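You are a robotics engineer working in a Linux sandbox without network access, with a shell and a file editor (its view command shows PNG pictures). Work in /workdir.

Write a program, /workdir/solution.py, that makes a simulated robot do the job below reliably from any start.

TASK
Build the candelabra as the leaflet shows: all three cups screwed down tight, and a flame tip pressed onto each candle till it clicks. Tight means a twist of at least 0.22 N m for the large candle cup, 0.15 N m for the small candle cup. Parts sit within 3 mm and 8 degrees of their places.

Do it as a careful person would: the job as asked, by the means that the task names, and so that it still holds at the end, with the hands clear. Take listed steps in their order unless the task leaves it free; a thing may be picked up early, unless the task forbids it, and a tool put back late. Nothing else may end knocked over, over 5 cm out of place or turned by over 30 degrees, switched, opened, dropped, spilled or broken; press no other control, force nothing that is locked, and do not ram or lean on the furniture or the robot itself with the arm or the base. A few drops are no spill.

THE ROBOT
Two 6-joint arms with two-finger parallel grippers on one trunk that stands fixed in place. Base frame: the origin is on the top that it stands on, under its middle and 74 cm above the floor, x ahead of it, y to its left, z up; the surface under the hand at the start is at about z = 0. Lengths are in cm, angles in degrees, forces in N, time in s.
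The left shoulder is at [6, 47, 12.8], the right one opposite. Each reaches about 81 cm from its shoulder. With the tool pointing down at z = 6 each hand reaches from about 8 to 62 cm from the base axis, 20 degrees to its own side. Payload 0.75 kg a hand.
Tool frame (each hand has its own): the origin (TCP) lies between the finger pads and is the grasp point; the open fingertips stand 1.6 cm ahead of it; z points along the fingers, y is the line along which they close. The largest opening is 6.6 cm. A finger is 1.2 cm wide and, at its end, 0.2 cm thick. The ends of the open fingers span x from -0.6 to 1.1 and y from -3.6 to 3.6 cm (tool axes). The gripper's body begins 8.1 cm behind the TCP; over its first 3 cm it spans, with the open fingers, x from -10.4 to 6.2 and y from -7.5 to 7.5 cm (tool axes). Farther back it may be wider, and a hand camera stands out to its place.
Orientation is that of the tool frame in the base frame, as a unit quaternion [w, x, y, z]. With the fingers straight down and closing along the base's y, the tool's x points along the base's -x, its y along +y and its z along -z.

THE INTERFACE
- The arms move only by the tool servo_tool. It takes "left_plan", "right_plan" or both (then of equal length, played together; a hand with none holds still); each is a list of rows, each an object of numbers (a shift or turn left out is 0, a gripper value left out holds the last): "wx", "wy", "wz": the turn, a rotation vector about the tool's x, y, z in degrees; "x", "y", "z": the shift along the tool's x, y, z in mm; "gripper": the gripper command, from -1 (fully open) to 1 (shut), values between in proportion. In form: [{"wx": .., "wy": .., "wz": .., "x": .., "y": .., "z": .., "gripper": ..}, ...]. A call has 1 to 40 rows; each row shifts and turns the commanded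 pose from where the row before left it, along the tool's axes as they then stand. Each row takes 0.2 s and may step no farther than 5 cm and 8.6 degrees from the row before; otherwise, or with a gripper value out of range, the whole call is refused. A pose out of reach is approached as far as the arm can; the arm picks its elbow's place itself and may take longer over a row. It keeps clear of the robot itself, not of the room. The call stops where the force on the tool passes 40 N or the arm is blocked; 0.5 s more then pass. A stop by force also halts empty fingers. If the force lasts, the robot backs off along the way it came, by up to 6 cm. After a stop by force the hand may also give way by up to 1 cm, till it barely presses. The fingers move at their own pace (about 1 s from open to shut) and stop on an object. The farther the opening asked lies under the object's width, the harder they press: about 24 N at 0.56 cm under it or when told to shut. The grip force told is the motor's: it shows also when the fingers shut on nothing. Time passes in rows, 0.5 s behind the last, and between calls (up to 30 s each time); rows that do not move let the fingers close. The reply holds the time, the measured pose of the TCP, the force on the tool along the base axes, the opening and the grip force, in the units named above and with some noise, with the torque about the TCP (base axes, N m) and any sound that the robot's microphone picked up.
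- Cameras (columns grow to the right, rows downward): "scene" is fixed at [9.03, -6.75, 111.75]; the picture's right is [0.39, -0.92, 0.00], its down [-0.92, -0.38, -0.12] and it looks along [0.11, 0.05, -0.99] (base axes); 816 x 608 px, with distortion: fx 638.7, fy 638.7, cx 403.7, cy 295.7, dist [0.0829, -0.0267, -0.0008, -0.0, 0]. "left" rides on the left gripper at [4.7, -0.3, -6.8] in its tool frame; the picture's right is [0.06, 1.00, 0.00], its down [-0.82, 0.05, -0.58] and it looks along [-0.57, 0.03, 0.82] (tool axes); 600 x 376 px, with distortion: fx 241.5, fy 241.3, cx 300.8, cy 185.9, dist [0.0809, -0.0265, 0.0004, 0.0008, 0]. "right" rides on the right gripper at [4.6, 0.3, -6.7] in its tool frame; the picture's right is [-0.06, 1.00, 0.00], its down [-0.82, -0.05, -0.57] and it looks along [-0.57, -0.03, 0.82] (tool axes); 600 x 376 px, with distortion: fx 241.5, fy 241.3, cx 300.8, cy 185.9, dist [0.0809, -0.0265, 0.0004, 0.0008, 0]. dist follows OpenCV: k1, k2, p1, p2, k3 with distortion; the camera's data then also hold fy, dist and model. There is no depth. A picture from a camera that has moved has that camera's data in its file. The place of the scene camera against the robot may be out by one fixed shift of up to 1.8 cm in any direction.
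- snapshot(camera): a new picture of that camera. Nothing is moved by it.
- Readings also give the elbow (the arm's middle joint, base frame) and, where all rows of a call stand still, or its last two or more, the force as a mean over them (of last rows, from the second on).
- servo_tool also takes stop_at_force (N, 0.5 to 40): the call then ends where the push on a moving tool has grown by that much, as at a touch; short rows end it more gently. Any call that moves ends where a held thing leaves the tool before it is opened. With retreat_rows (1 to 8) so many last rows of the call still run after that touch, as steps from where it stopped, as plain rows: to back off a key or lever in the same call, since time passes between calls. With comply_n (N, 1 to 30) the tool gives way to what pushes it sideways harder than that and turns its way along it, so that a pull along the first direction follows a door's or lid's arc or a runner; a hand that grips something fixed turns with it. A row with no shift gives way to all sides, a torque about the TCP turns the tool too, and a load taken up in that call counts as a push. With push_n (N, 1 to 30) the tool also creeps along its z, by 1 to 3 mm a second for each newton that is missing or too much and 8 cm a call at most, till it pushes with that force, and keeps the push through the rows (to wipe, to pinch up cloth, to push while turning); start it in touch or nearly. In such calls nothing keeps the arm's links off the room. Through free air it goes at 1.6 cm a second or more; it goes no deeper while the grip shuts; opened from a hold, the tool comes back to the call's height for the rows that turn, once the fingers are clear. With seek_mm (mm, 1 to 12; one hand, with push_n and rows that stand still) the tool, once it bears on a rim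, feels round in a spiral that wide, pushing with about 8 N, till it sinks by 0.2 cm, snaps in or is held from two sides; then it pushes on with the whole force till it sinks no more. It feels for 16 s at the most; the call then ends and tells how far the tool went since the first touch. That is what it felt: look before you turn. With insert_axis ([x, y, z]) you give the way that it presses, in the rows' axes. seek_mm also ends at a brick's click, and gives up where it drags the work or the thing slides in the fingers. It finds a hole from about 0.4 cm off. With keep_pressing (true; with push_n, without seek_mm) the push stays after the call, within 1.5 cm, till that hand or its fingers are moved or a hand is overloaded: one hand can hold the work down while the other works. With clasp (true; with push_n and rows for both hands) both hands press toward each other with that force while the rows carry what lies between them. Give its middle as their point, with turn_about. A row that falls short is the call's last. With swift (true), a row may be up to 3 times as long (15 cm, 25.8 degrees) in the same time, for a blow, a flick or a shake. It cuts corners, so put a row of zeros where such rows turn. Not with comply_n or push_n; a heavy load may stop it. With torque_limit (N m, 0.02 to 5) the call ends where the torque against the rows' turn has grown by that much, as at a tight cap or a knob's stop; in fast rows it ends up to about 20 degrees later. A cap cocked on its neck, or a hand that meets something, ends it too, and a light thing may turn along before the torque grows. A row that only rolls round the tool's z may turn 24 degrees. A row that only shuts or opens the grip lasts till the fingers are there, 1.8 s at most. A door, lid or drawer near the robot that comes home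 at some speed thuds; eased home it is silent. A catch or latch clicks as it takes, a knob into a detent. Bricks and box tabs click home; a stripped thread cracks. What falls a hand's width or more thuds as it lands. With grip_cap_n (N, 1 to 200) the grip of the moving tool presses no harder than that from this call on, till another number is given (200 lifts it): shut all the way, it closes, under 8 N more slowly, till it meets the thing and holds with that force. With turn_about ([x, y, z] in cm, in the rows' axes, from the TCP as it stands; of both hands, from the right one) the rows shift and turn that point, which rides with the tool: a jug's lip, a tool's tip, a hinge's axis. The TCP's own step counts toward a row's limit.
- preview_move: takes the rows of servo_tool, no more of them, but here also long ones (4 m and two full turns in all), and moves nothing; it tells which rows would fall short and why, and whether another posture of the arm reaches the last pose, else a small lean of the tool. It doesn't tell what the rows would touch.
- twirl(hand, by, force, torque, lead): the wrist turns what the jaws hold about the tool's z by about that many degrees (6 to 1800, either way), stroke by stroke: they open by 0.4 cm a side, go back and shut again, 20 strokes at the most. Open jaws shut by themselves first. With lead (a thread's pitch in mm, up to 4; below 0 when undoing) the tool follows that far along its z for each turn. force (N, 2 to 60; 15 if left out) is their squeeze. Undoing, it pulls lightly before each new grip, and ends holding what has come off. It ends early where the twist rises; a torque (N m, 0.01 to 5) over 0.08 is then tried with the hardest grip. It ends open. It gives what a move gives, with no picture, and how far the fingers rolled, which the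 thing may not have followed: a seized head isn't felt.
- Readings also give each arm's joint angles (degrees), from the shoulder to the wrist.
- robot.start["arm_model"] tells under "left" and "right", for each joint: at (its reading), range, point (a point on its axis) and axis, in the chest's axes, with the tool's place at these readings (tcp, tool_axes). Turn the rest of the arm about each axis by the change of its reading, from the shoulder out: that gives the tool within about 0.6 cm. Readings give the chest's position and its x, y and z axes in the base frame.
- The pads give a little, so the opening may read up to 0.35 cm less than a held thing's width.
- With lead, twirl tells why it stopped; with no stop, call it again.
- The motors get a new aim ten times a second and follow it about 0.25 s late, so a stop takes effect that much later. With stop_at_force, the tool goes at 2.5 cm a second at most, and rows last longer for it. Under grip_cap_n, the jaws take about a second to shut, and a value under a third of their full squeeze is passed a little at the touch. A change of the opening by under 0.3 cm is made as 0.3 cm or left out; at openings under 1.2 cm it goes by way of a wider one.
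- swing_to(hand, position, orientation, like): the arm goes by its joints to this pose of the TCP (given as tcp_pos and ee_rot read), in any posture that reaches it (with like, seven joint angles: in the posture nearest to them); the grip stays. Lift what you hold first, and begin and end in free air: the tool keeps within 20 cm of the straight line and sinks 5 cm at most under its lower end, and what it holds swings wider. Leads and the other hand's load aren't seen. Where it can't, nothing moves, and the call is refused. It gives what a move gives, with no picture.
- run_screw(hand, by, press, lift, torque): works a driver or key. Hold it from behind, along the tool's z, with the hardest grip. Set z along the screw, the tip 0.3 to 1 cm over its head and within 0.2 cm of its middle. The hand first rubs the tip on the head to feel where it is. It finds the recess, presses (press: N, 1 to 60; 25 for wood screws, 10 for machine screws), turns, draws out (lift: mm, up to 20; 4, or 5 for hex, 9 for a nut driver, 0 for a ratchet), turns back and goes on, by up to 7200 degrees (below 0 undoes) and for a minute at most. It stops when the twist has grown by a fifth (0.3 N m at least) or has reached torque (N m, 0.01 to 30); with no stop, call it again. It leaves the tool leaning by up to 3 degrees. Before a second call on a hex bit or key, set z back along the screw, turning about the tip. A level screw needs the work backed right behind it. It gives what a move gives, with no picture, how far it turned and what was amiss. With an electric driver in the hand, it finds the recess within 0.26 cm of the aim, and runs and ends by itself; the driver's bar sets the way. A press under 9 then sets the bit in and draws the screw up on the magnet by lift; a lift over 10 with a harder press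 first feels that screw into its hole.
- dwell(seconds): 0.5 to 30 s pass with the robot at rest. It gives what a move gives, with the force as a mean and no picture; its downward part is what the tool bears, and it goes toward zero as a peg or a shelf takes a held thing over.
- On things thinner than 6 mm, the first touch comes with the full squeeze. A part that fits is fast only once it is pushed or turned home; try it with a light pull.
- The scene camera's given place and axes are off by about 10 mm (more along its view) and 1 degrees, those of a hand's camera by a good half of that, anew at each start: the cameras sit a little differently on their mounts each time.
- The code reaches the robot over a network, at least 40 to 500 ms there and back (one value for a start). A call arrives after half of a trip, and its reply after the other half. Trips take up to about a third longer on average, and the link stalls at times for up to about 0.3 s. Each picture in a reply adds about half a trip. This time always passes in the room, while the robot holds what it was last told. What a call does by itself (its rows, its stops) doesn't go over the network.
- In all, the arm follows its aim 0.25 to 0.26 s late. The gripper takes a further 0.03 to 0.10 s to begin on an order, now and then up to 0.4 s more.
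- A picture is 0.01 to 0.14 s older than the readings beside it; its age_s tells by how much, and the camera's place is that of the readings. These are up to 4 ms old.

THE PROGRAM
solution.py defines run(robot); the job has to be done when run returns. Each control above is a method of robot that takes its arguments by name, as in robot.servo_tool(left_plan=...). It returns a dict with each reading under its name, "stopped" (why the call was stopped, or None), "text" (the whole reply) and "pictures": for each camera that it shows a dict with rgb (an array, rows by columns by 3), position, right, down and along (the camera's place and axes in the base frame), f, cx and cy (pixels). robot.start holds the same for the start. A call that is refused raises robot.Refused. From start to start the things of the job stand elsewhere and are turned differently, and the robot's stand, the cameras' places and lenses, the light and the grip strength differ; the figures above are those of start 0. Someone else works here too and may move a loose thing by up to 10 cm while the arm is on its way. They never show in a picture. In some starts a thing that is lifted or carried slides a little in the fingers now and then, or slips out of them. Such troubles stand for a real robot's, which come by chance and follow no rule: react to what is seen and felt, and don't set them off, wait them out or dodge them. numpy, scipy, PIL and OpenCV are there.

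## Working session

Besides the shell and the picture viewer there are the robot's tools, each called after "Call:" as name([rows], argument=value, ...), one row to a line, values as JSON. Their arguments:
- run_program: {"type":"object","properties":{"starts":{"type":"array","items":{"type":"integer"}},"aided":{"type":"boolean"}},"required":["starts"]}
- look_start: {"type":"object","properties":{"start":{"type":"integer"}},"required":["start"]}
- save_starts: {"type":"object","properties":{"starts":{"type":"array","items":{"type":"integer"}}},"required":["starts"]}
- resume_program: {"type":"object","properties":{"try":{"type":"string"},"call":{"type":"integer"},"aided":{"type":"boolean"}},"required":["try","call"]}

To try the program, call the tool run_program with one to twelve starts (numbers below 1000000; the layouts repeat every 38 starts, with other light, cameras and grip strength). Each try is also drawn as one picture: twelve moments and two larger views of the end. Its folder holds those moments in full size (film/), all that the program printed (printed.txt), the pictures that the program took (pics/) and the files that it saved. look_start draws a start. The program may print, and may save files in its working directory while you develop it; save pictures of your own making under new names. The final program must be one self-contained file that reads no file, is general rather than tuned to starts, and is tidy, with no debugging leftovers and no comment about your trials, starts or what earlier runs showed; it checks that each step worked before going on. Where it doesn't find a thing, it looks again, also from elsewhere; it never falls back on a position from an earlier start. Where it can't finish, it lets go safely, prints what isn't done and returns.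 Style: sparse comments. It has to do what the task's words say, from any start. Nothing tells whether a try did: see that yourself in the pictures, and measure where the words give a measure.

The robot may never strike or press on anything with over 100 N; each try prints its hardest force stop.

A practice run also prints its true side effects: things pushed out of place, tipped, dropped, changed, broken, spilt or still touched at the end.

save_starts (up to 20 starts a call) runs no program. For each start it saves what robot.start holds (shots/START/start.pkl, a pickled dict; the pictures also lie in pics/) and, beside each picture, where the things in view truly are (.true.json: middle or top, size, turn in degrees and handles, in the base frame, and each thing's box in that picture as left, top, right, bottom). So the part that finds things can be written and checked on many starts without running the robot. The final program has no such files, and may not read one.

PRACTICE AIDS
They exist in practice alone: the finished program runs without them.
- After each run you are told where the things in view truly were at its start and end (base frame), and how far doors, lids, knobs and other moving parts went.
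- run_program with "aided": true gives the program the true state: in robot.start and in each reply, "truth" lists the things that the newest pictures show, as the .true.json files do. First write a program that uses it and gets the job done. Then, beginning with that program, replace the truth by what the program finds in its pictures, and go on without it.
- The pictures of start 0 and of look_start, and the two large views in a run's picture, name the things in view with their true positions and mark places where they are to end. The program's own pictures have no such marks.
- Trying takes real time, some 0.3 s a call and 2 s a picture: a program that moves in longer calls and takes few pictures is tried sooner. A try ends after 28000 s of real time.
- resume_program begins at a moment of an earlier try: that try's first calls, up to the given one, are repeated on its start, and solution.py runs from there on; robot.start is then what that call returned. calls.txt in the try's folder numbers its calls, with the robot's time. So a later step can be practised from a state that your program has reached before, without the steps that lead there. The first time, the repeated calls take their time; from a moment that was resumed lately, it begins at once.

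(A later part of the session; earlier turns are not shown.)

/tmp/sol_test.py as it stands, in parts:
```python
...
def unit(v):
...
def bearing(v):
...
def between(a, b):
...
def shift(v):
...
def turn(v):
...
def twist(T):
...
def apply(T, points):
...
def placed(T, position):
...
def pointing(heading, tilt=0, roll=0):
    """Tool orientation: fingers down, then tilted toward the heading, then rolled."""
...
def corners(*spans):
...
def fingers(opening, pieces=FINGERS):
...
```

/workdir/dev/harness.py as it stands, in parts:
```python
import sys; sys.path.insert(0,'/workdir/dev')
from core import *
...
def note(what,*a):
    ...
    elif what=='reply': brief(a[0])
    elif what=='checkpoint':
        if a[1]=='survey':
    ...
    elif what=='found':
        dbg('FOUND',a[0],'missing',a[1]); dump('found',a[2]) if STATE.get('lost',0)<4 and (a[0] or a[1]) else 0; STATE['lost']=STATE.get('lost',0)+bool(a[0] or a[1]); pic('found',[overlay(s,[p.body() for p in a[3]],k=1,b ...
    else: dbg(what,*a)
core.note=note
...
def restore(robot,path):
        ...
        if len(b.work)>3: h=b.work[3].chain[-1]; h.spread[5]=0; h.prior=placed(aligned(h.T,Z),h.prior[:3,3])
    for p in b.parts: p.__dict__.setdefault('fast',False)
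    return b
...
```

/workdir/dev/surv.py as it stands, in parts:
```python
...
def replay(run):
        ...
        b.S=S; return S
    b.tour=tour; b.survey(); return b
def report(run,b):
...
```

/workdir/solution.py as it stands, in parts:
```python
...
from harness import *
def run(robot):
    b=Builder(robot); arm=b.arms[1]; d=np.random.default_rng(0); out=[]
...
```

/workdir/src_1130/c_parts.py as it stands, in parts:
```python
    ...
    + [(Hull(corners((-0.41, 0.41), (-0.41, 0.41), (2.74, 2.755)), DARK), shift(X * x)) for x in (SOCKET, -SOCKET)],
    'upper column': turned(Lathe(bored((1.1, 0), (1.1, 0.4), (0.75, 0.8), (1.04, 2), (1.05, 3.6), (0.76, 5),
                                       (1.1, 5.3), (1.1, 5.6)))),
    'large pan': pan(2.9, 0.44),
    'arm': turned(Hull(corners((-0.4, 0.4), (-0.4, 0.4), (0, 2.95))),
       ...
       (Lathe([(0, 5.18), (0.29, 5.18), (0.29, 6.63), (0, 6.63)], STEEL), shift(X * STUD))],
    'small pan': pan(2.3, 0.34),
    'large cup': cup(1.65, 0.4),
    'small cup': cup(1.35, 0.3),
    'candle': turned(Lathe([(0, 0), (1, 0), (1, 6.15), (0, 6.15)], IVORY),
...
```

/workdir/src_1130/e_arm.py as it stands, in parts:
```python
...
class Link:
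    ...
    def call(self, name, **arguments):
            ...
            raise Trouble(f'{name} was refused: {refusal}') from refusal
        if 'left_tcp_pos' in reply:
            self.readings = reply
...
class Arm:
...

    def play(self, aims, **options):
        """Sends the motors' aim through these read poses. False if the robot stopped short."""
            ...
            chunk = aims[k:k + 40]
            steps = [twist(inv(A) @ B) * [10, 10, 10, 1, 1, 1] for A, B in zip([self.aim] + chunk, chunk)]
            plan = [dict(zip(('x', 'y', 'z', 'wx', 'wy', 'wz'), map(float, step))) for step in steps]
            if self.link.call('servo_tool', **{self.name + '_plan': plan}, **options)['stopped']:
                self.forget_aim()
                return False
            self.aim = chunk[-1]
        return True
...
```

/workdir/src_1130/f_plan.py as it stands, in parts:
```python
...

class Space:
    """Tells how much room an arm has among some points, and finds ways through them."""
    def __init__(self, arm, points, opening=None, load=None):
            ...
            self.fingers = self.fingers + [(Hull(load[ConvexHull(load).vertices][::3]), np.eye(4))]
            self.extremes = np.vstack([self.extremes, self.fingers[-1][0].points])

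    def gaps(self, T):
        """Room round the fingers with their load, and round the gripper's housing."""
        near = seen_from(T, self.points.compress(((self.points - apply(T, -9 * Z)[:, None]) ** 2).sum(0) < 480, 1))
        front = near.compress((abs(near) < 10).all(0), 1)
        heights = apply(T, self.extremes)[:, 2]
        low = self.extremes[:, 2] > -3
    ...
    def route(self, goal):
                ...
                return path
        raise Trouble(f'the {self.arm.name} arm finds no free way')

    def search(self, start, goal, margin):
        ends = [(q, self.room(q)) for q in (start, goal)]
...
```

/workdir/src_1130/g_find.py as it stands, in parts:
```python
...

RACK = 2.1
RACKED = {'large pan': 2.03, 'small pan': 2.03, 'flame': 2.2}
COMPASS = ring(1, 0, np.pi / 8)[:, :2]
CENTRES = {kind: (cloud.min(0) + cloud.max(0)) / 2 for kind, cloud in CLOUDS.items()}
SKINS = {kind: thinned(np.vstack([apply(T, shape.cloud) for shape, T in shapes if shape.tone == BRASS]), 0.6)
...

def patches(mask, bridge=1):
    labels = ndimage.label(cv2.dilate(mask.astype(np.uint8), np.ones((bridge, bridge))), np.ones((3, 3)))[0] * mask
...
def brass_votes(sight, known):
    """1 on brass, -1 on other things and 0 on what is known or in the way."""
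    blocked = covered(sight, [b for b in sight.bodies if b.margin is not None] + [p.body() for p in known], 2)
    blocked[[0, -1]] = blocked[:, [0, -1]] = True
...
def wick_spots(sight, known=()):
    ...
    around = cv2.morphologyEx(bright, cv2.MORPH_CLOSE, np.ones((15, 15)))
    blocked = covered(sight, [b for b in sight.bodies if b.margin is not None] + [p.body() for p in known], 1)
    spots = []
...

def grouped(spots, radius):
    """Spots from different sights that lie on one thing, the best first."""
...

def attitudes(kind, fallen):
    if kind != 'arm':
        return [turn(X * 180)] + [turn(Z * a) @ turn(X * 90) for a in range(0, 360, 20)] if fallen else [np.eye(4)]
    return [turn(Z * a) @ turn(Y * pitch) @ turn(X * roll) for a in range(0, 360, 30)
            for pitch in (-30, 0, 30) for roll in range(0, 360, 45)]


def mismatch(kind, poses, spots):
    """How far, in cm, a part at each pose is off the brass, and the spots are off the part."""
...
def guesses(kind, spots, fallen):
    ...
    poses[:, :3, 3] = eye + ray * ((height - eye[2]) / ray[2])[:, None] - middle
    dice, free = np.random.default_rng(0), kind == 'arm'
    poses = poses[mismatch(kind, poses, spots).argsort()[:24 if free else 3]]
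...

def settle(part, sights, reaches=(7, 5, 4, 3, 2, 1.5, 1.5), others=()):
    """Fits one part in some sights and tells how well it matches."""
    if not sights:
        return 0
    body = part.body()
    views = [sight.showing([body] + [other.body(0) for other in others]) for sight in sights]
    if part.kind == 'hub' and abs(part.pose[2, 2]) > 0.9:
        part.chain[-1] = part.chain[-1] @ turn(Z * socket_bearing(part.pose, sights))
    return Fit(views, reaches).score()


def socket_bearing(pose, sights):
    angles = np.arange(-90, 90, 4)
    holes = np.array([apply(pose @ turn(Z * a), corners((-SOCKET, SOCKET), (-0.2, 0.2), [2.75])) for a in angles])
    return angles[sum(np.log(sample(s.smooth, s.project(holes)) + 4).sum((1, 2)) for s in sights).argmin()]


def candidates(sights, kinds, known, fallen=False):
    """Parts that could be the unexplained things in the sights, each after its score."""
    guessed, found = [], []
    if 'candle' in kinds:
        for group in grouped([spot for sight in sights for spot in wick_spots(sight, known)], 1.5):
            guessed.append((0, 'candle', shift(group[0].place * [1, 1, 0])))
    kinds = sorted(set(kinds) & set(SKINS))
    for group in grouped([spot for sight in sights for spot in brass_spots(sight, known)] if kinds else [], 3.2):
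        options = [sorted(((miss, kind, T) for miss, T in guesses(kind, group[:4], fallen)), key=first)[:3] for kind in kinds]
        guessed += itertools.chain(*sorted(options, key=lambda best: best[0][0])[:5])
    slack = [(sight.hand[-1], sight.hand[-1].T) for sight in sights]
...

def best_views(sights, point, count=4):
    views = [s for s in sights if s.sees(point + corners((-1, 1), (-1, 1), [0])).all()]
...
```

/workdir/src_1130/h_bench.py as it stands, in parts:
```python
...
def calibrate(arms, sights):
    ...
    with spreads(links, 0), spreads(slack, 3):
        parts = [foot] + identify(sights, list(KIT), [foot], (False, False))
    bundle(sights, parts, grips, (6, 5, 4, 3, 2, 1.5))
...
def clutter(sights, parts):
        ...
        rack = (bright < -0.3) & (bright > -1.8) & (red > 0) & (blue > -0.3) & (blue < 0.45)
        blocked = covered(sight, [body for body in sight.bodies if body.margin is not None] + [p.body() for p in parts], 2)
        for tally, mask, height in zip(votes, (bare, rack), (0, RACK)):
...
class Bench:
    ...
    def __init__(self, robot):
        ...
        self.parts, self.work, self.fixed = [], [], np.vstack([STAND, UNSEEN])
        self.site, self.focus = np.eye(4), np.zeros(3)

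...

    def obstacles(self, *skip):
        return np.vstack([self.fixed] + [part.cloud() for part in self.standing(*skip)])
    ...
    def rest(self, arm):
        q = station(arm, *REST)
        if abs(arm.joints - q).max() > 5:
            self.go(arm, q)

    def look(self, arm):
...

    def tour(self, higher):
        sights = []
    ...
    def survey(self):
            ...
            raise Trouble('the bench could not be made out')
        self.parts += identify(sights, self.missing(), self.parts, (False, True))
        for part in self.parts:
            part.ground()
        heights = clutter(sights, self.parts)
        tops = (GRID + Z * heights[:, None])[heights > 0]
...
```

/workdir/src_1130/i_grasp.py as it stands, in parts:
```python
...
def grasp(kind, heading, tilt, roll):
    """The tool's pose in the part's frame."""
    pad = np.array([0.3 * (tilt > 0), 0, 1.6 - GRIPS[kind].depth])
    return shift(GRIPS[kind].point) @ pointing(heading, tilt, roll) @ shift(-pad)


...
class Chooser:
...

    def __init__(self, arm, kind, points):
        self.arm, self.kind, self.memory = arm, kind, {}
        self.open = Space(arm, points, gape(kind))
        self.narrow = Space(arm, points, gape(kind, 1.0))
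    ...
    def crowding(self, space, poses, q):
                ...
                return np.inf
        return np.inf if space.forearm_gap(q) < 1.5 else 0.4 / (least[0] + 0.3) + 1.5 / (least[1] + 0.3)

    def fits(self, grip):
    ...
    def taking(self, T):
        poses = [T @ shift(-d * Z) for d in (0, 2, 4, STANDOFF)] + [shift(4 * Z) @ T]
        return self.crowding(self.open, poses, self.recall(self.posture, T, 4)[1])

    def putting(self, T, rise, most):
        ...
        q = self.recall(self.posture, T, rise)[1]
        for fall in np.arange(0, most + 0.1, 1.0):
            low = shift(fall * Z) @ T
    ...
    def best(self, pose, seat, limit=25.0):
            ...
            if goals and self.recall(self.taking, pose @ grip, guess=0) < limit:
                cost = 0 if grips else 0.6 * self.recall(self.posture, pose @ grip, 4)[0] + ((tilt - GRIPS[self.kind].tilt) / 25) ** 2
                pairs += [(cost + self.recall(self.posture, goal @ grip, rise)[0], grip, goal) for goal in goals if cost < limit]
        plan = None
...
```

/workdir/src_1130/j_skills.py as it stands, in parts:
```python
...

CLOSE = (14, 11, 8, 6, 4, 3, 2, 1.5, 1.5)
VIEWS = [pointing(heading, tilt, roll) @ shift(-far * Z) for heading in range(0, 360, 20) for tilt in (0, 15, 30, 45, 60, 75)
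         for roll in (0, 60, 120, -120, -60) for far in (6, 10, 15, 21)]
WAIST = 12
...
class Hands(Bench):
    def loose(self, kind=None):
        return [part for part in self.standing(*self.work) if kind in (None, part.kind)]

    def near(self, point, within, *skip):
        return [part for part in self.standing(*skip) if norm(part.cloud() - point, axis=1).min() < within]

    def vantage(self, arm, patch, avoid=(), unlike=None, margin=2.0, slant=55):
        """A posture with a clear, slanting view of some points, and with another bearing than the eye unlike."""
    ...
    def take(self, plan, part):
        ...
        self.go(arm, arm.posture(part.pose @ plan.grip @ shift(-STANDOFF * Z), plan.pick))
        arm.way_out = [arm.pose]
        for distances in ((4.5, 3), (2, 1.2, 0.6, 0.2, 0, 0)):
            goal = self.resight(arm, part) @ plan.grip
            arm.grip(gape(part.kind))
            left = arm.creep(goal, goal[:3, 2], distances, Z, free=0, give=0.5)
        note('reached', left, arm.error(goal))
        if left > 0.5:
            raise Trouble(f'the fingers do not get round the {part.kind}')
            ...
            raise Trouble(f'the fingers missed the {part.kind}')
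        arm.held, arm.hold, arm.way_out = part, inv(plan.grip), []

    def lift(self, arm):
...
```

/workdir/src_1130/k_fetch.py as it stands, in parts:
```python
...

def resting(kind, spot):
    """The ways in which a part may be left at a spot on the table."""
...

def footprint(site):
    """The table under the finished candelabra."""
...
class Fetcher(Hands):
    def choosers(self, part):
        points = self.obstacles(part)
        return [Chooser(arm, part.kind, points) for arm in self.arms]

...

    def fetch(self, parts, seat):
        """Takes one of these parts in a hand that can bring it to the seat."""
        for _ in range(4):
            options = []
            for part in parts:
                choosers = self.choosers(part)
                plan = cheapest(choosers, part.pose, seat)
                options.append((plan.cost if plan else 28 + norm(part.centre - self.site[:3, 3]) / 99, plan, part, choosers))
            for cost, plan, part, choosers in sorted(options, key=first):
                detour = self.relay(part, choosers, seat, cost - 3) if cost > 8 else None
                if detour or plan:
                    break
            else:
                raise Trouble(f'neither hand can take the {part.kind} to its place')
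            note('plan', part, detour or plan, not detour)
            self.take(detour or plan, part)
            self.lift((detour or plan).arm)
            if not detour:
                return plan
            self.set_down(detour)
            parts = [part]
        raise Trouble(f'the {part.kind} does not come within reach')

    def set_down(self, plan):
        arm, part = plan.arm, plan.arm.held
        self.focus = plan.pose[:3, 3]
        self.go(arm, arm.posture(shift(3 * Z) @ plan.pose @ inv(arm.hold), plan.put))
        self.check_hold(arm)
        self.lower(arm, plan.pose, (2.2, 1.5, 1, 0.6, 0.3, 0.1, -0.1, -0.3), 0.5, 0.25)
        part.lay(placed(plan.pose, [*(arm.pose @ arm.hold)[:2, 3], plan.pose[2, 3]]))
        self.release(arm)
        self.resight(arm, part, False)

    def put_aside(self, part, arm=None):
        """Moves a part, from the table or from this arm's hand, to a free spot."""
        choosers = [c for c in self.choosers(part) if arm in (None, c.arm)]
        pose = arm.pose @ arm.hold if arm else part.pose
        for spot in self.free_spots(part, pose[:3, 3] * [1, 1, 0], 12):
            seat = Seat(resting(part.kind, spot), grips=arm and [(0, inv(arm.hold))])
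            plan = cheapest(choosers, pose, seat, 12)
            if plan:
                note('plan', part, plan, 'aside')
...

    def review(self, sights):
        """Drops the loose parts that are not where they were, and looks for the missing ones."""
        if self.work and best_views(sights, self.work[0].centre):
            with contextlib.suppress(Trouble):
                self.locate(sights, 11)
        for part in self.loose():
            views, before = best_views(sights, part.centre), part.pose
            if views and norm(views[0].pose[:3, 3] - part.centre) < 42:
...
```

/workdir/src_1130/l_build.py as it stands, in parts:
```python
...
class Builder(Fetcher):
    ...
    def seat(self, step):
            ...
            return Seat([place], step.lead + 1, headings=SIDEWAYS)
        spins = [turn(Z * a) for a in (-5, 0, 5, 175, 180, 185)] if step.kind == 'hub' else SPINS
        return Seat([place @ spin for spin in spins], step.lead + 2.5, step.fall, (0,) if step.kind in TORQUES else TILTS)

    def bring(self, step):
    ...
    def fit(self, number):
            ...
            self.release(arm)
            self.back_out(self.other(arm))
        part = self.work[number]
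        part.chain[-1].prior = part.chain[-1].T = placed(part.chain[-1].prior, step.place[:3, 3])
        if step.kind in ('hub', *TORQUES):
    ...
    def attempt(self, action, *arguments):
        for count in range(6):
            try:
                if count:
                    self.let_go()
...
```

View /workdir/v/a.png

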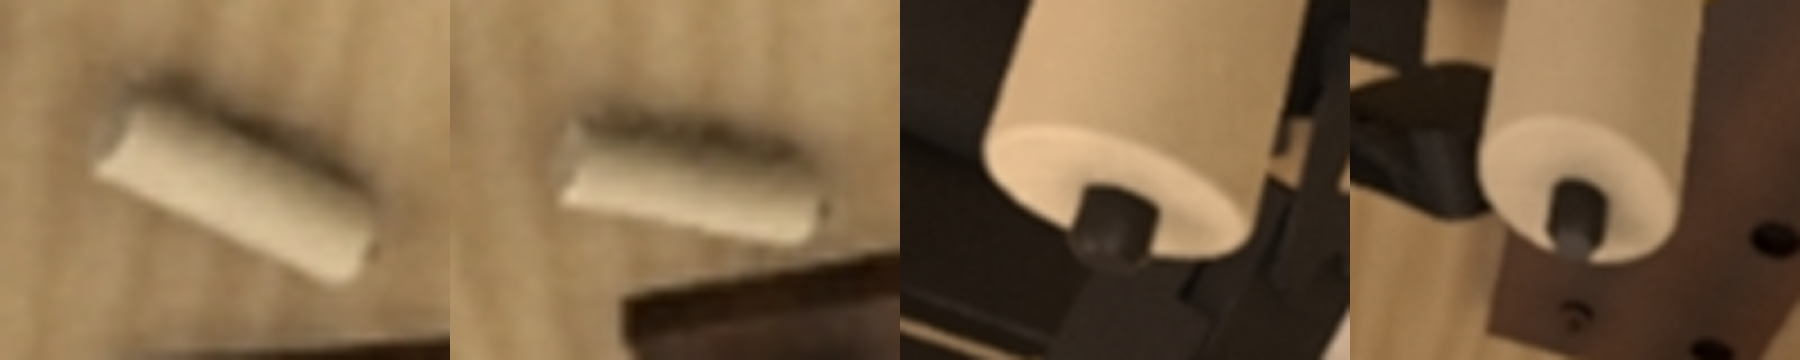

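```bash
cd /workdir; cat > /tmp/e.py <<'E'
import sys; sys.path.insert(0,'/workdir/dev')
from ed import *
# self-collision guard
sub('e','''            steps = [twist(inv(A) @ B) * [10, 10, 10, 1, 1, 1] for A, B in zip([self.aim] + chunk, chunk)]
            plan = [dict(zip(('x', 'y', 'z', 'wx', 'wy', 'wz'), map(float, step))) for step in steps]
            if self.link.call('servo_tool', **{self.name + '_plan': plan}, **options)['stopped']:
                self.forget_aim()
                return False
''','''            reply = self.link.call('servo_tool', **self.rows(chunk), **options)
            if reply['stopped']:
                self.forget_aim()
                if 'left the tool' in reply['stopped']:
                    raise Trouble(f'the {self.name} hand lost its load')
                return False
''')
sub('e','''    def play(self, aims''','''    def rows(self, aims):
        steps = [twist(inv(A) @ B) * [10, 10, 10, 1, 1, 1] for A, B in zip([self.aim] + aims, aims)]
        return {self.name + '_plan': [dict(zip(('x', 'y', 'z', 'wx', 'wy', 'wz'), map(float, step))) for step in steps]}

    def allowed(self, T, like):
        """Whether the robot, which keeps well clear of its own stand, lets the tool go to this pose."""
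        if norm(T[:2, 3] - self.shoulder[:2, 3]) > 26 and (norm(T[:2, 3]) > 18 or T[2, 3] > 12):
            return True
        aim = self.shoulder @ forward(self.posture(T, like))
        return 'no clear posture' not in self.link.call('preview_move', **self.rows([aim]))['text']

    def play(self, aims''')
sub('i','''    def __init__(self, arm, kind, points):
        self.arm, self.kind, self.memory = arm, kind, {}
''','''    def __init__(self, arm, kind, points, failed):
        self.arm, self.kind, self.failed, self.memory = arm, kind, failed, {}
''')
sub('i','''        return np.inf if space.forearm_gap(q) < 1.5 else 0.4 / (least[0] + 0.3) + 1.5 / (least[1] + 0.3)
''','''        if space.forearm_gap(q) < 1.5 or not all(self.arm.allowed(shift(-0.3 * Z) @ T, q) for T in poses[:3:2]):
            return np.inf
        return 0.4 / (least[0] + 0.3) + 1.5 / (least[1] + 0.3)
''')
sub('i','''        return self.crowding(self.open, poses, self.recall(self.posture, T, 4)[1])
''','''        repeats = sum(norm(twist(inv(T) @ F) * [10, 10, 10, 1, 1, 1]) < 45 for F in self.failed)
        return 3 * repeats + self.crowding(self.open, poses, self.recall(self.posture, T, 4)[1])
''')
sub('i','np.arange(0, most + 0.1, 1.0)','np.arange(most % 1, most + 0.1, 1.0)')
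sub('k','Chooser(arm, part.kind, points)','Chooser(arm, part.kind, points, self.failed)')
sub('h','self.site, self.focus = np.eye(4), np.zeros(3)','self.site, self.focus, self.failed = np.eye(4), np.zeros(3), []')
sub('j','''        arm.way_out = [arm.pose]
        for distances in ((4.5, 3), (2, 1.2, 0.6, 0.2, 0, 0)):
            goal = self.resight(arm, part) @ plan.grip
            arm.grip(gape(part.kind))
            left = arm.creep(goal, goal[:3, 2], distances, Z, free=0, give=0.5)
''','''        arm.way_out = [arm.pose]
        for distances in ((4.5, 3), (2, 1.2, 0.6, 0.2, 0, 0, 0)):
            goal = self.resight(arm, part) @ plan.grip
            arm.grip(gape(part.kind))
            left = arm.creep(goal, goal[:3, 2], distances, Z, free=0, give=0.8)
        self.failed.append(goal)
''')
sub('j',"arm.held, arm.hold, arm.way_out = part, inv(plan.grip), []","arm.held, arm.hold, arm.way_out = part, inv(plan.grip), []\n        self.failed.pop()")
# reach of the load
sub('f','''            self.extremes = np.vstack([self.extremes, self.fingers[-1][0].points])
''','''            self.extremes = np.vstack([self.extremes, self.fingers[-1][0].points])
        self.span = max(10, norm(load, axis=1).max() + 4) if load is not None else 10
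''')
sub('f','''        near = seen_from(T, self.points.compress(((self.points - apply(T, -9 * Z)[:, None]) ** 2).sum(0) < 480, 1))
        front = near.compress((abs(near) < 10).all(0), 1)
''','''        near = self.points.compress(((self.points - apply(T, -9 * Z)[:, None]) ** 2).sum(0) < (self.span + 12) ** 2, 1)
        near = seen_from(T, near)
        front = near.compress((abs(near) < self.span).all(0), 1)
''')
# resting
sub('h','''        q = station(arm, *REST)
        if abs(arm.joints - q).max() > 5:
            self.go(arm, q)
''','''        q, other = station(arm, *REST), self.other(arm)
        if abs(arm.joints - q).max() > 5:
            try:
                self.go(arm, q)
            except Blocked:
                self.go(other, station(other, *REST))
                self.go(arm, q)
''')
sub('f',"raise Trouble(f'the {self.arm.name} arm finds no free way')","raise Blocked(f'the {self.arm.name} arm finds no free way')")
sub('f','''class Space:''','''class Blocked(Trouble):
    """There is no way to a posture."""


class Space:''')
sub('l','''            self.back_out(self.other(arm))
        part =''','''            self.back_out(self.other(arm))
            self.rest(self.other(arm))
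        part =''')
sub('dev/harness.py',"    for p in b.parts: p.__dict__","    b.__dict__.setdefault('failed',[])\n    for p in b.parts: p.__dict__")
E
python3 /tmp/e.py; grep -n "stopped" runs/042_start72/debug.txt | head -3; grep -n 'STOP' runs/042_start72/debug.txt | head -2
```

```text
45:#201 STOP servo_tool stopped in row 3 (right hand): the held thing left the tool; the commanded pose is now the measured one
148:#600 STOP servo_tool stopped in row 3 (right hand): the torque grew by the amount asked; the commanded pose is now the measured one
344:#1081 STOP servo_tool stopped in row 3 (right hand): the torque grew by the amount asked; the commanded pose is now the measured one
45:#201 STOP servo_tool stopped in row 3 (right hand): the held thing left the tool; the commanded pose is now the measured one
148:#600 STOP servo_tool stopped in row 3 (right hand): the torque grew by the amount asked; the commanded pose is now the measured one
```

```bash
cd /workdir; cat > /tmp/a.py <<'E'
import sys; sys.path.insert(0,'/workdir/dev')
from t27 import *
ims=[]
for f in sorted(glob.glob('/workdir/runs/042*/ck_survey.pkl'))+sorted(glob.glob('/workdir/runs/033*/ck_survey.pkl')):
    run=f.split('/')[-2]; b,S=load(run); hub=[p for p in b.parts if p.kind=='hub'][0]
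    def con(s,T,m,r):
        g=np.log(s.smooth[...,1]+4); return float(sample(g,s.project(apply(T,r))[None]).mean()-sample(g,s.project(apply(T,m))[None]).mean())
    m=corners((-SOCKET,SOCKET),[0],[2.77]); r=corners([0],(-SOCKET,SOCKET),[2.77])
    V=best_views(S,hub.centre,6)
    print(run,'hub',np.array([con(s,hub.pose,m,r) for s in V]),'plain',np.array([con(s,hub.pose@turn(Z*45),m,r) for s in V]),'wick',np.array([min(con(s,c.pose,np.array([6.5*Z]),np.array([3*Z])) for s in best_views(S,c.centre)) for c in b.parts if c.kind=='candle']))
    c=[p for p in b.parts if p.kind=='candle'][0]; s=best_views(S,c.centre)[0]; br,red,blue=tints(s); im=s.rgb[...,::-1].copy(); M=ndimage.binary_opening((blue-red>.17)&(br>-.6)); im[M^ndimage.binary_erosion(M)]=(255,0,255); ims.append(im)
sheet(ims[:12],3,'/workdir/v/a.png')
E
python3 /tmp/a.py
```

```text
042_start42 hub [2.13 2.37 1.91 1.37 1.21 1.06] plain [ 0.03 -0.   -0.   -0.   -0.   -0.02] wick [1.1  0.58 0.84]
042_start43 hub [2.82 2.31 2.5  1.27 0.42 0.25] plain [-0.    0.04 -0.01 -0.03 -0.05  0.03] wick [0.73 0.5  0.16]
042_start48 hub [1.51 2.84 1.74 1.34 0.63] plain [ 0.   -0.05 -0.01 -0.02  0.12] wick [1.09 0.87 0.58]
042_start56 hub [1.35 2.41 2.16 2.34 1.17 1.06] plain [-0.03 -0.01 -0.03 -0.   -0.02 -0.02] wick [1.18 0.78 0.19]
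042_start58 hub [1.86 3.43 1.81 2.89 2.63 1.75] plain [ 0.01  0.02 -0.01 -0.03 -0.01  0.01] wick [0.87 1.13 0.68]
042_start61 hub [2.63 2.57 2.04 1.13 0.68 0.62] plain [-0.02 -0.02 -0.01  0.02  0.   -0.02] wick [0.65 0.65 0.34]
042_start65 hub [2.31 2.66 2.09 2.35 3.25 2.42] plain [ 0.   -0.    0.   -0.01 -0.01  0.01] wick [1.1  1.04 0.77]
042_start70 hub [0.62 0.95 0.64] plain [-0.01 -0.02  0.  ] wick [0.87 0.7  0.74]
042_start72 hub [2.37 2.27 3.1  1.48 1.44 0.93] plain [ 0.    0.   -0.02 -0.01 -0.01 -0.02] wick [1.18 1.01 1.05]
042_start74 hub [1.89 3.27 2.1  1.76 1.72 2.89] plain [ 0.    0.03 -0.01 -0.01  0.01  0.02] wick [0.24 0.7  0.9 ]
033_start14 hub [2.3  2.72 2.48 2.3  3.07 1.24] plain [ 0.01 -0.    0.    0.03 -0.01 -0.  ] wick [0.98 0.71 1.15]
033_start2 hub [-0.25 -0.16 -0.02 -0.21  0.05 -0.02] plain [-0.01 -0.28  0.85 -0.21  0.08  0.03] wick [0.93 1.13 0.92]
033_start27 hub [2.59 2.77 2.12 2.85 2.95 3.07] plain [-0.01  0.    0.01 -0.02  0.   -0.  ] wick [1.12 0.96 0.87]
```

View /workdir/v/a.png

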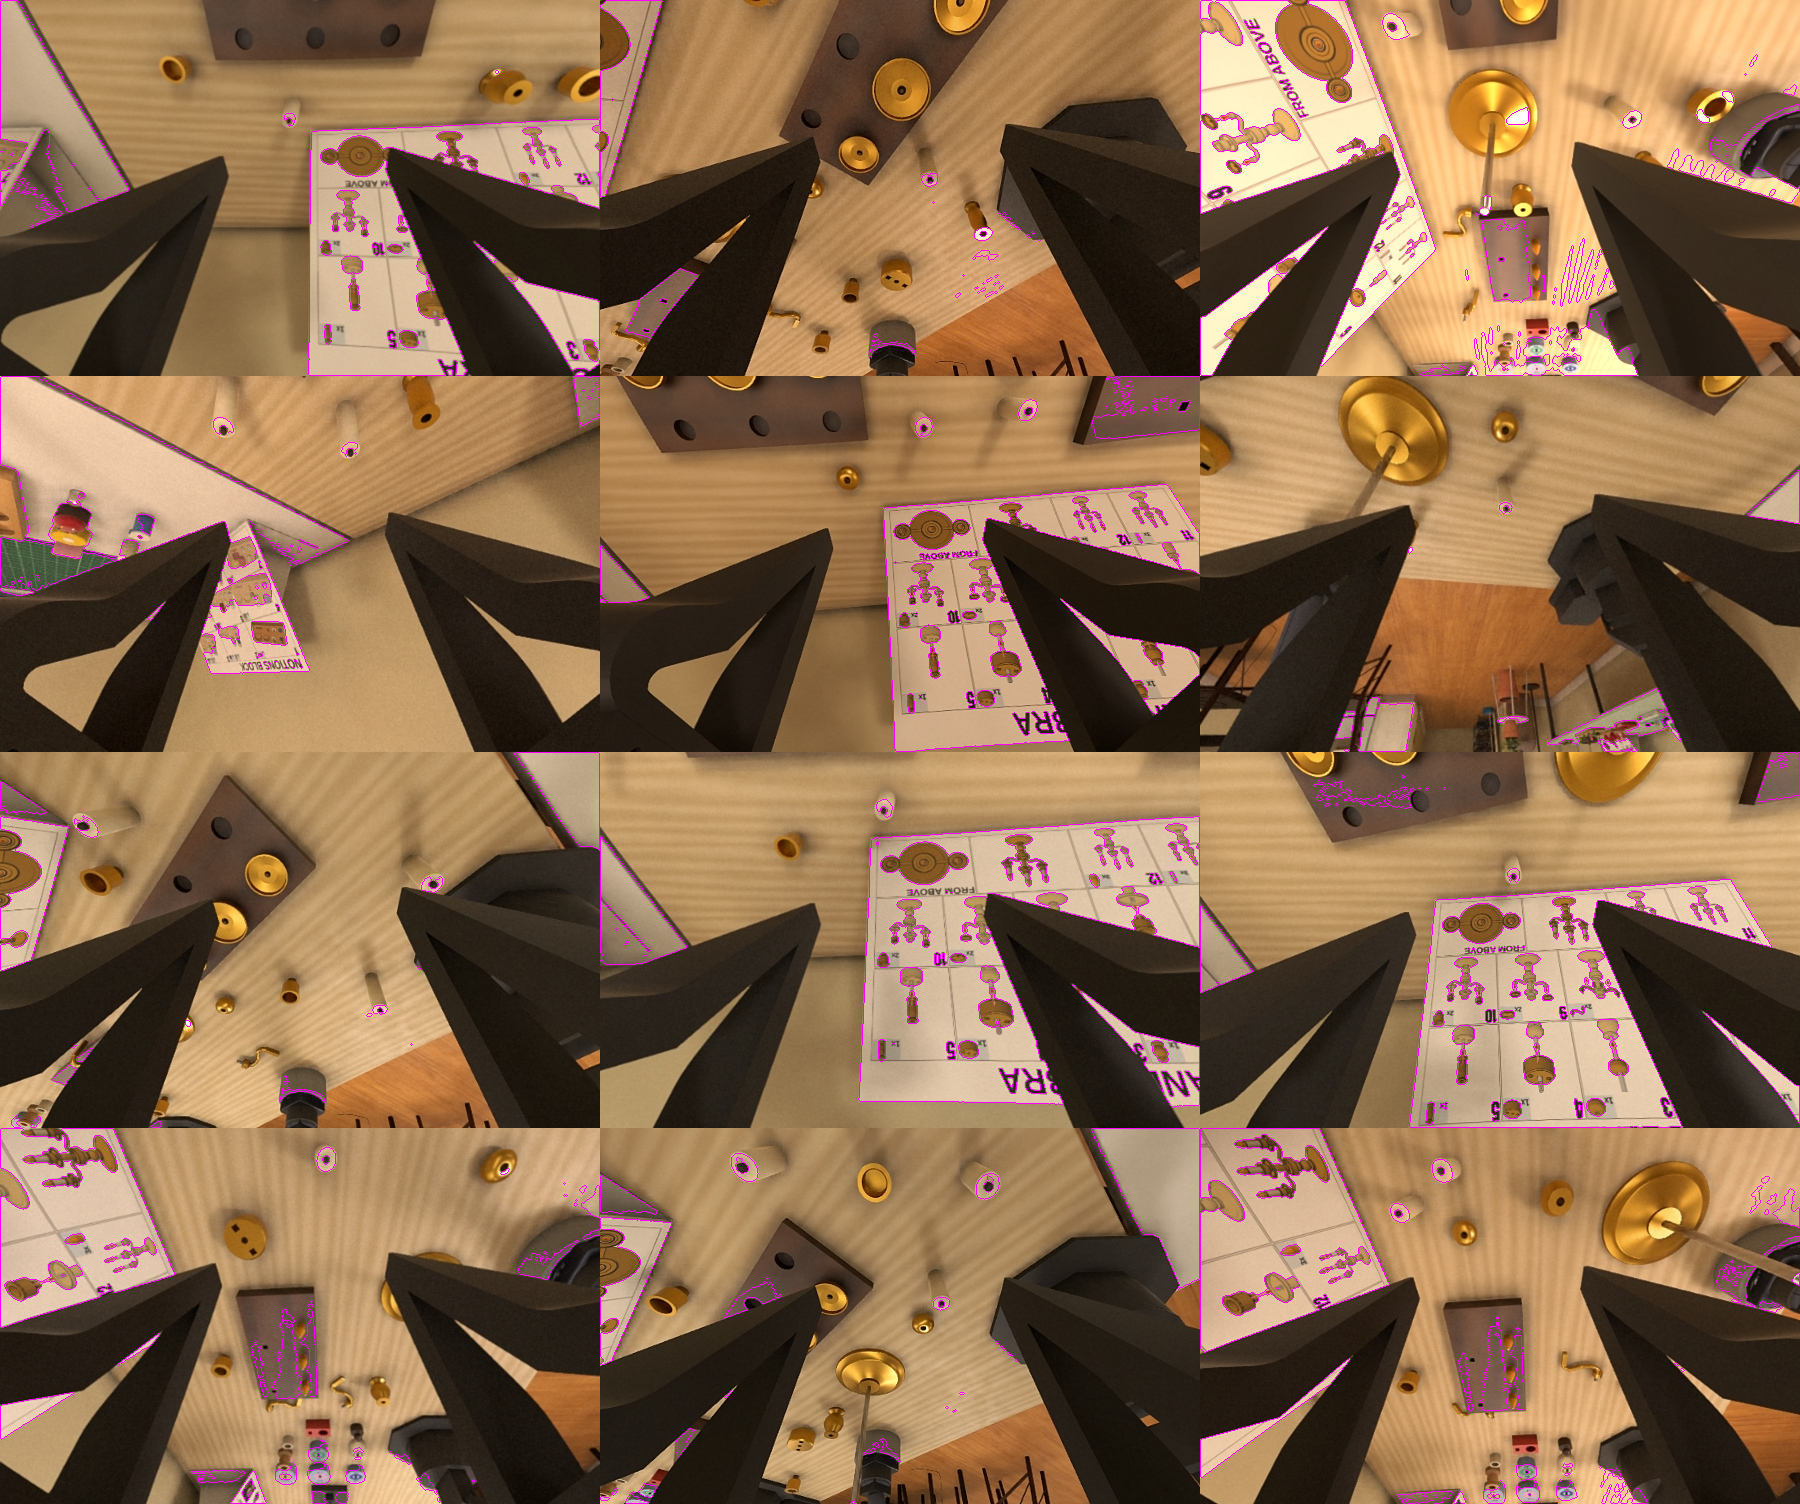

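```bash
cd /workdir; cat > /tmp/e.py <<'E'
import sys; sys.path.insert(0,'/workdir/dev')
from ed import *
sub('g','''CENTRES = {''','''# Per kind: points that show dark, and plain ones to compare them with.
MARKS = {'hub': (corners((-SOCKET, SOCKET), [0], [2.8]), corners([0], (-SOCKET, SOCKET), [2.8])),
         'candle': (corners([0], [0], [6.76]), corners([0], [0], [4]))}
CENTRES = {''')
sub('g','''def patches(''','''def taken_up(sight, known, grow=2):
    """The pixels that the robot or a known part fills."""
    return covered(sight, [body for body in sight.bodies if body.margin is not None] + [part.body() for part in known], grow)


def patches(''')
sub('g',"blocked = covered(sight, [b for b in sight.bodies if b.margin is not None] + [p.body() for p in known], 2)","blocked = taken_up(sight, known)",2)
sub('g',"blocked = covered(sight, [b for b in sight.bodies if b.margin is not None] + [p.body() for p in known], 1)","blocked = taken_up(sight, known, 1)")
sub('h',"blocked = covered(sight, [body for body in sight.bodies if body.margin is not None] + [p.body() for p in parts], 2)","blocked = taken_up(sight, parts)")
sub('g','''def grouped(''','''def pale_spots(sight, known):
    """Pale strips, as the upper side of a lying candle, each with its heading."""
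    bright, red, blue = tints(sight)
    spots = []
    for P in patches(ndimage.binary_opening((blue - red > 0.17) & (bright > -0.6) & ~taken_up(sight, known))):
        if len(P) > 25 and (spot := Spot(sight, P, 1.5, False)).usable() and 3 < spot.area < 22:
            points = sight.on_plane(P, 1.5)
            axes = np.linalg.eigh(np.cov(points.T))[1]
            _, width, length = np.ptp(points @ axes, axis=0)
            spot.heading = bearing(axes[:, 2])
            spots += [spot] * bool(4.5 < length < 9 and width < 3.5)
    return spots


def grouped(''')
cut('g','def attitudes(','def mismatch(','''def attitudes(kind, fallen):
    if kind == 'arm':
        return [turn(Z * a) @ turn(Y * pitch) @ turn(X * roll) for a in range(0, 360, 30)
                for pitch in (-30, 0, 30) for roll in range(0, 360, 45)]
    return [turn(Z * a) @ turn(X * lean) for a in range(0, 360, 20) for lean in (20, 90, 160)] if fallen else [np.eye(4)]


''')
sub('g',"dice, free = np.random.default_rng(0), kind == 'arm'","dice, free = np.random.default_rng(0), kind == 'arm' or fallen")
cut('g','def settle(','def socket_bearing(','''def settle(part, sights, reaches=(7, 5, 4, 3, 2, 1.5, 1.5), others=()):
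    """Fits one part in some sights and tells how well it matches."""
    if not sights:
        return 0
    body = part.body()
    views = [sight.showing([body] + [other.body(0) for other in others]) for sight in sights]
    if part.kind == 'hub' and part.pose[2, 2] < 0.9:
        Fit(views, reaches)
    if part.kind == 'hub':
        part.chain[-1] = part.chain[-1] @ turn(Z * socket_bearing(part.pose, sights))
    return Fit(views, reaches).score() * (marking(part, views) if part.kind in MARKS else 1)


def marking(part, views):
    """Over 1 if the part's dark marks show, far under 1 if they ought to and do not."""
    (marks, plain), contrasts = (apply(part.pose, points) for points in MARKS[part.kind]), []
    for view in views:
        facing = unit(view.pose[:3, 3] - marks[0]) @ part.pose[:3, 2] > (0.35 if part.kind == 'hub' else 0)
        seen = view.sees(marks)
        if facing and seen.any():
            inner = marks[seen] - 0.25 * (part.kind == 'candle') * part.pose[:3, 2]
            light, dark = (np.log(sample(view.smooth, view.project(P)[None])[..., 1] + 4) for P in (plain, inner))
            contrasts.append(light.mean() - dark.mean())
    return 1 if not contrasts else 1.1 if max(contrasts) > 0.25 else 0.3


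''')
cut('g','def candidates(','def best_views(','''def flipped(kind, T):
    return T @ shift(CENTRES[kind]) @ turn(X * 180) @ shift(-CENTRES[kind])


def hunches(sights, kinds, known, fallen):
    """Rough poses of parts that could be the unexplained things in the sights, each after its mismatch and kind."""
    if 'candle' in kinds:
        for group in grouped([spot for sight in sights for spot in wick_spots(sight, known)], 1.5):
            yield 0, 'candle', shift(group[0].place * [1, 1, 0])
        for spot, *_ in grouped([spot for sight in sights for spot in pale_spots(sight, known)] if fallen else [], 2):
            for lean in (90, -90):
                yield 0, 'candle', shift(spot.place - 0.5 * Z) @ turn(Z * spot.heading) @ turn(Y * lean) @ shift(-3.1 * Z)
    kinds = sorted(set(kinds) & set(SKINS))
    for group in grouped([spot for sight in sights for spot in brass_spots(sight, known)] if kinds else [], 3.2):
        options = []
        for kind in kinds:
            poses = sorted(guesses(kind, group[:4], False), key=first)[:3]
            if fallen and kind != 'arm':
                poses += sorted(guesses(kind, group[:4], True), key=first)[:2]
                poses += [(miss, flipped(kind, T)) for miss, T in poses if kind != 'bead']
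            options.append([(miss, kind, T) for miss, T in poses])
        yield from itertools.chain(*sorted(options, key=lambda poses: min(map(first, poses)))[:5])


def candidates(sights, kinds, known, fallen):
    """The hunches as fitted parts, each after its score."""
    found, slack = [], [(sight.hand[-1], sight.hand[-1].T) for sight in sights]
    for miss, kind, T in hunches(sights, kinds, known, fallen):
        if miss < 0.8:
            part = Part(kind, T)
            score = settle(part, best_views(sights, part.centre)) - 0.25 * miss - 0.04 * (kind != 'arm' and T[2, 2] < 1)
            found += [(score, part)] * bool(-0.6 < part.cloud()[:, 2].min() < RACK + 0.8)
            for var, before in slack:
                var.T = before
    return found


def identify(sights, wanted, known, fallen):
    """Finds as many of the kinds wanted as the sights show, taking them off the list."""
    parts = []
    for _ in range(2):
        count = len(parts)
        for score, part in sorted(candidates(sights, wanted, known + parts, fallen) if wanted else [], key=first)[::-1]:
            if score > 0.5 and part.kind in wanted and all(norm(part.centre - p.centre) > 2.2 for p in known + parts):
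                wanted.remove(part.kind)
                parts.append(part)
        if len(parts) == count:
            break
    return parts


''')
sub('h',"identify(sights, list(KIT), [foot], (False, False))","identify(sights, list(KIT), [foot], False)")
sub('h','''        self.parts += identify(sights, self.missing(), self.parts, (False, True))
        for part in self.parts:
            part.ground()
''','''        self.revise(sights, False)
''')
sub('h','''    def tour(self''','''    def revise(self, sights, fallen):
        """Drops the loose parts that are not where they were, and looks for the missing ones."""
        for part in self.loose():
            views = best_views(sights, part.centre)
            if views and norm(views[0].pose[:3, 3] - part.centre) < 42:
                part.lay(part.pose)
                score = settle(part, views, CLOSE[2:], self.near(part.centre, 10, part))
                note('review', part.kind, score, part.centre)
                if score < 0.4:
                    self.parts.remove(part)
        if 'foot' in self.missing():
            self.parts += filter(None, [find_foot(sights)])
        with spreads([sight.hand[-1] for sight in sights], 2):
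            found = identify(sights, self.missing(), self.parts, fallen)
        self.parts += found
        for part in self.loose():
            part.ground()
        note('found', [(p.kind, p.centre, between(p.pose[:3, 2], Z)) for p in found], self.missing(), sights, self.parts)

    def tour(self''')
cut('j','    def loose(self','    def vantage(','')
sub('h','''    def obstacles(''','''    def loose(self, kind=None):
        return [part for part in self.standing(*self.work) if kind in (None, part.kind)]

    def near(self, point, within, *skip):
        return [part for part in self.standing(*skip) if norm(part.cloud() - point, axis=1).min() < within]

    def obstacles(''')
sub('j','CLOSE = (14, 11, 8, 6, 4, 3, 2, 1.5, 1.5)\n','')
sub('g','RACK = 2.1\n','CLOSE = (14, 11, 8, 6, 4, 3, 2, 1.5, 1.5)\nRACK = 2.1\n')
cut('k','    def review(','    def search(','''    def review(self, sights):
        if self.work and best_views(sights, self.work[0].centre):
            with contextlib.suppress(Trouble):
                self.locate(sights, 11)
        self.revise(sights, True)

''')
# grips for parts that are upside down
sub('i','''    pad = np.array([0.3 * (tilt > 0), 0, 1.6 - GRIPS[kind].depth])
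    return shift(GRIPS[kind].point) @ pointing(heading, tilt, roll) @ shift(-pad)
''','''    point, width, depth, _ = GRIPS[kind]
    pad = np.array([0.3 * (tilt > 0), 0, 1.6 - (depth if tilt < 40 else min(depth, max(0.25, width / 2 - 0.5)))])
    if tilt > 90:
        point, pad = Z * min(point[2] + 0.7 * depth, CLOUDS[kind][:, 2].max() - 0.15), np.array([0.85 if roll else -0.2, 0, 1.6])
    return shift(point) @ pointing(heading, tilt, roll) @ shift(-pad)
''')
sub('i','''                cost = 0 if grips else 0.6 * self.recall(self.posture, pose @ grip, 4)[0] + ((tilt - GRIPS[self.kind].tilt) / 25) ** 2
''','''                skew = (min(tilt, 180 - tilt) - GRIPS[self.kind].tilt) / 25
                cost = 0 if grips else 0.6 * self.recall(self.posture, pose @ grip, 4)[0] + skew ** 2
''')
cut('k','def resting(','def footprint(','''def laid(kind, spot, attitudes, spins=SPINS):
    """Poses of a part on the table at a spot, in these attitudes."""
    centred = [placed(T, 0) @ shift(-CENTRES[kind]) for T in attitudes]
    return [shift(spot - Z * apply(T, CLOUDS[kind])[:, 2].min()) @ spin @ T for T in centred for spin in spins]


def resting(kind, spot):
    """The ways in which a part may be left at a spot on the table."""
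    if kind == 'arm':
        return laid(kind, spot, [turn(v) for v in (90 * X, -90 * X, 28.5 * Y)], SPINS[::2])
    return laid(kind, spot, [np.eye(4)])


''')
cut('k','    def fetch(','    def set_down(','''    def fetch(self, parts, seat):
        """Takes one of these parts in a hand that can bring it to the seat."""
        for _ in range(5):
            options = []
            for part in parts:
                choosers = self.choosers(part)
                plan = cheapest(choosers, part.pose, seat)
                options.append((plan.cost if plan else 28 + norm(part.centre - self.site[:3, 3]) / 99, plan, part, choosers))
            for cost, plan, part, choosers in sorted(options, key=first):
                detour = self.relay(part, choosers, seat, cost - 3) if cost > 8 else None
                detour = detour or (None if plan else self.upending(part, choosers))
                if detour or plan:
                    break
            else:
                self.make_room(part)
                continue
            note('plan', part, detour or plan, not detour)
            self.take(detour or plan, part)
            self.lift((detour or plan).arm)
            if not detour:
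                return plan
            self.set_down(detour)
            parts = [part]
        raise Trouble(f'the {part.kind} does not come within reach')

    def upending(self, part, choosers):
        """A plan that lays a part that is upside down on its side; a pan then topples upright."""
        best, lean = None, 78 if 'pan' in part.kind else 90
        for spot in self.free_spots(part, part.centre * [1, 1, 0], 6) if part.pose[2, 2] < -0.5 else []:
            seat = Seat(laid(part.kind, spot, [turn(Y * lean)]), 4, 1, (130, 135, 140), (0, 180))
            for spin in SPINS:
                best = cheapest(choosers, part.pose @ spin, seat, best.cost if best else 25) or best
        return best

    def make_room(self, part):
        """Moves the nearest loose thing away from a part that the fingers cannot get round."""
        self.focus = apply(part.pose, GRIPS[part.kind].point)
        others = self.near(self.focus, GRIPS[part.kind].width / 2 + 3, part, *self.work)
        if not others:
            self.parts.remove(part)
            raise Trouble(f'neither hand can take the {part.kind} to its place')
        self.put_aside(min(others, key=lambda other: norm(other.centre - self.focus)))

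''')
E
python3 /tmp/e.py
```

```text
(no output)
```

```bash
cd /workdir; cat > /tmp/e.py <<'E'
import sys; sys.path.insert(0,'/workdir/dev')
from ed import *
cut('k','''        best, lean = None, 78''','    def make_room','''        best, lean = None, 78 if 'pan' in part.kind else 90
        for spot in self.free_spots(part, part.centre * [1, 1, 0], 6) if part.pose[2, 2] < -0.5 else []:
            seat = Seat(laid(part.kind, spot, [turn(Y * lean)]), 4, 1, (130, 135, 140), [0])
            for spin in SPINS:
                if plan := cheapest(choosers, part.pose @ spin, seat, best.cost if best else 25):
                    best, plan.grip, plan.pose = plan, spin @ plan.grip, plan.pose @ inv(spin)
        return best

''')
sub('k',"self.lower(arm, plan.pose, (2.2,","self.lower(arm, shift(plan.fall * Z) @ plan.pose, (2.2,")
sub('k',"arm.posture(shift(3 * Z) @ plan.pose @","arm.posture(shift((3 + plan.fall) * Z) @ plan.pose @")
cut('k','''        for spot in self.free_spots(part, pose[:3, 3] * [1, 1, 0], 12):''','''            if plan:''','''        spots = self.free_spots(part, pose[:3, 3] * [1, 1, 0], 12)
        for poses in [resting(part.kind, spot) for spot in spots] + [laid(part.kind, spot, [pose]) for spot in spots]:
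            plan = cheapest(choosers, pose, Seat(poses, 4, 1, grips=arm and [(0, inv(arm.hold))]), 14)
''')
sub('g','''    if part.kind == 'hub' and part.pose[2, 2] < 0.9:
        Fit(views, reaches)
    if part.kind == 'hub':
''','''    if part.kind == 'hub' and part.pose[2, 2] > 0.9:
''')
cut('g','def marking(','def socket_bearing(','''def marking(part, views):
    """Over 1 if the part's dark marks show, far under 1 if they ought to and do not."""
    pose, contrasts, hub = part.pose, [], part.kind == 'hub'
    views = [view for view in views if unit(view.pose[:3, 3] - apply(pose, MARKS[part.kind][0][0])) @ pose[:3, 2] > 0.35 * hub]
    if hub and views:
        pose = pose @ turn(Z * socket_bearing(pose, views))
    marks, plain = (apply(pose, points) for points in MARKS[part.kind])
    for view in views:
        if view.sees(marks).all():
            light, dark = (np.log(sample(view.smooth, view.project(P)[None])[..., 1] + 4) for P in (plain, marks))
            contrasts.append(light.mean() - dark.mean())
    return 1 if not contrasts else 1.1 if max(contrasts) > 0.2 + 0.2 * hub else 0.3


''')
sub('g',"'candle': (corners([0], [0], [6.76]), corners([0], [0], [4]))","'candle': (corners([0], [0], [6.55]), corners([0], [0], [4]))")
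sub('l','''        spins = [turn(Z * a) for a in (-5, 0, 5, 175, 180, 185)] if step.kind == 'hub' else SPINS
        return Seat([place @ spin for spin in spins], step.lead + 2.5, step.fall, (0,) if step.kind in TORQUES else TILTS)
''','''        if step.kind == 'hub':
            return Seat([place @ turn(Z * a) for a in (-5, 0, 5, 175, 180, 185)], step.lead + 2.5, step.fall, TILTS[:4])
        return Seat([place @ spin for spin in SPINS], step.lead + 2.5, step.fall, (0,) if step.kind in TORQUES else TILTS)
''')
sub('l',"for count in range(6):\n            try:\n                if count:","for count in range(10):\n            try:\n                if count:")
sub('dev/surv.py',"b.tour=tour;","b.tour=tour; b.revise0=b.revise;")
E
python3 /tmp/e.py; python3 dev/surv.py 042_start70 042_start43 & python3 dev/surv.py 042_start56 042_start74; wait
```

```text
042_start56 16 missing [] []
042_start70 16 missing [] []
    48 []
042_start74 16 missing [] []
    59 []
    81 []
042_start43 16 missing [] []
    44 []
```

```bash
cd /workdir; cat > dev/drop.py <<'E'
import sys; sys.path.insert(0,'/workdir/dev')
from harness import *
import harness
def run(robot):
    STATE.update(dump=('found',),lost=-99)
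    try: main(robot)
    except Exception: dbg(traceback.format_exc()); print('crashed')
def main(robot):
    b=Builder(robot); b.survey(); note('checkpoint',b,'survey'); b.attempt(b.prepare); checkpoint(b,'0')
    dice=np.random.default_rng(int(abs(sum(robot.start['left_tcp_pos']))*100)); t0=time.time()
    kinds=['small pan','large pan','small cup','large cup','candle','flame','hub','vase','upper column','bead','arm']
    for count,kind in enumerate(dice.permutation(kinds)):
        if time.time()-t0>LIMIT: break
        kind=str(kind); dbg('=== DROP',kind)
        try:
            def drop():
                part=b.stock(kind)[0]; spot=b.free_spots(part,np.array([24,dice.uniform(-15,15),0]),3)[0]
                for lean in dice.permutation([60,80,100,110,120]).tolist()+[30,0]:
                    poses=[shift(spot+Z*dice.uniform(7,13))@s@turn(Y*lean)@r@shift(-CENTRES[kind]) for s in SPINS[::3] for r in SPINS[::3]]
                    plan=cheapest(b.choosers(part),part.pose,Seat(poses,1,0,(15,25,35,45,65)),10)
                    if plan: break
                else: return
                b.take(plan,part); b.lift(plan.arm); b.go(plan.arm,plan.put); plan.arm.grip(WIDEST); plan.arm.held=None; b.parts.remove(part); b.focus=spot
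                b.link.call('dwell',seconds=3); dbg('dropped',lean,spot); return True
            if not b.attempt(drop): continue
            known=[p.centre for p in b.loose(kind)]; checkpoint(b,f'd{count}')
            b.search()
            def recover():
                parts=[p for p in b.stock(kind) if all(norm(p.centre-c)>1.5 for c in known)]
                if not parts: raise Trouble('test: not found')
                dbg('RECOVER',kind,parts[0].centre,between(parts[0].pose[:3,2],Z),truth(kind,parts[0].centre)[:1])
                tilts=(0,) if 'cup' in kind else TILTS[:4] if kind=='hub' else TILTS
                seat=Seat([shift(b.site[:3,3]+Z*23)@s for s in SPINS],2,0,tilts,SIDEWAYS if kind=='arm' else range(0,360,15))
                plan=b.fetch(parts,seat); arm=plan.arm; b.go(arm,plan.put); b.check_hold(arm); P=arm.pose@arm.hold
                dbg('RECOVERED',kind,apply(P,CENTRES[kind]),between(P[:3,2],Z),truth(kind,P[:3,3])[:1]); b.put_aside(arm.held,arm)
            b.attempt(recover)
        except Trouble as e:
            dbg('FAILED',kind,e); b.let_go()
LIMIT=1300
E
sed -i 's/^def run(robot):/def run(robot):/' dev/drop.py; cp dev/drop.py solution.py; python3 - <<'E'
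import re
s=open('/workdir/dev/harness.py').read()
s=s.replace("dbg('FOUND',a[0],'missing',a[1]); dump('found',a[2]) if STATE.get('lost',0)<4 and (a[0] or a[1]) else 0;","dbg('FOUND',[(*f,truth(f[0],f[1])[:1]) for f in a[0]],'missing',a[1]); dump('found',a[2][-8:]) if STATE.get('lost',0)<4 and (a[0] or a[1]) and len(a[2])!=22 else 0;")
s=s.replace("    else: dbg(what,*a)","    elif what=='review':\n        if a[1]<.55: dbg(what,*a)\n    else: dbg(what,*a)")
open('/workdir/dev/harness.py','w').write(s)
E
```

```text
(no output)
```

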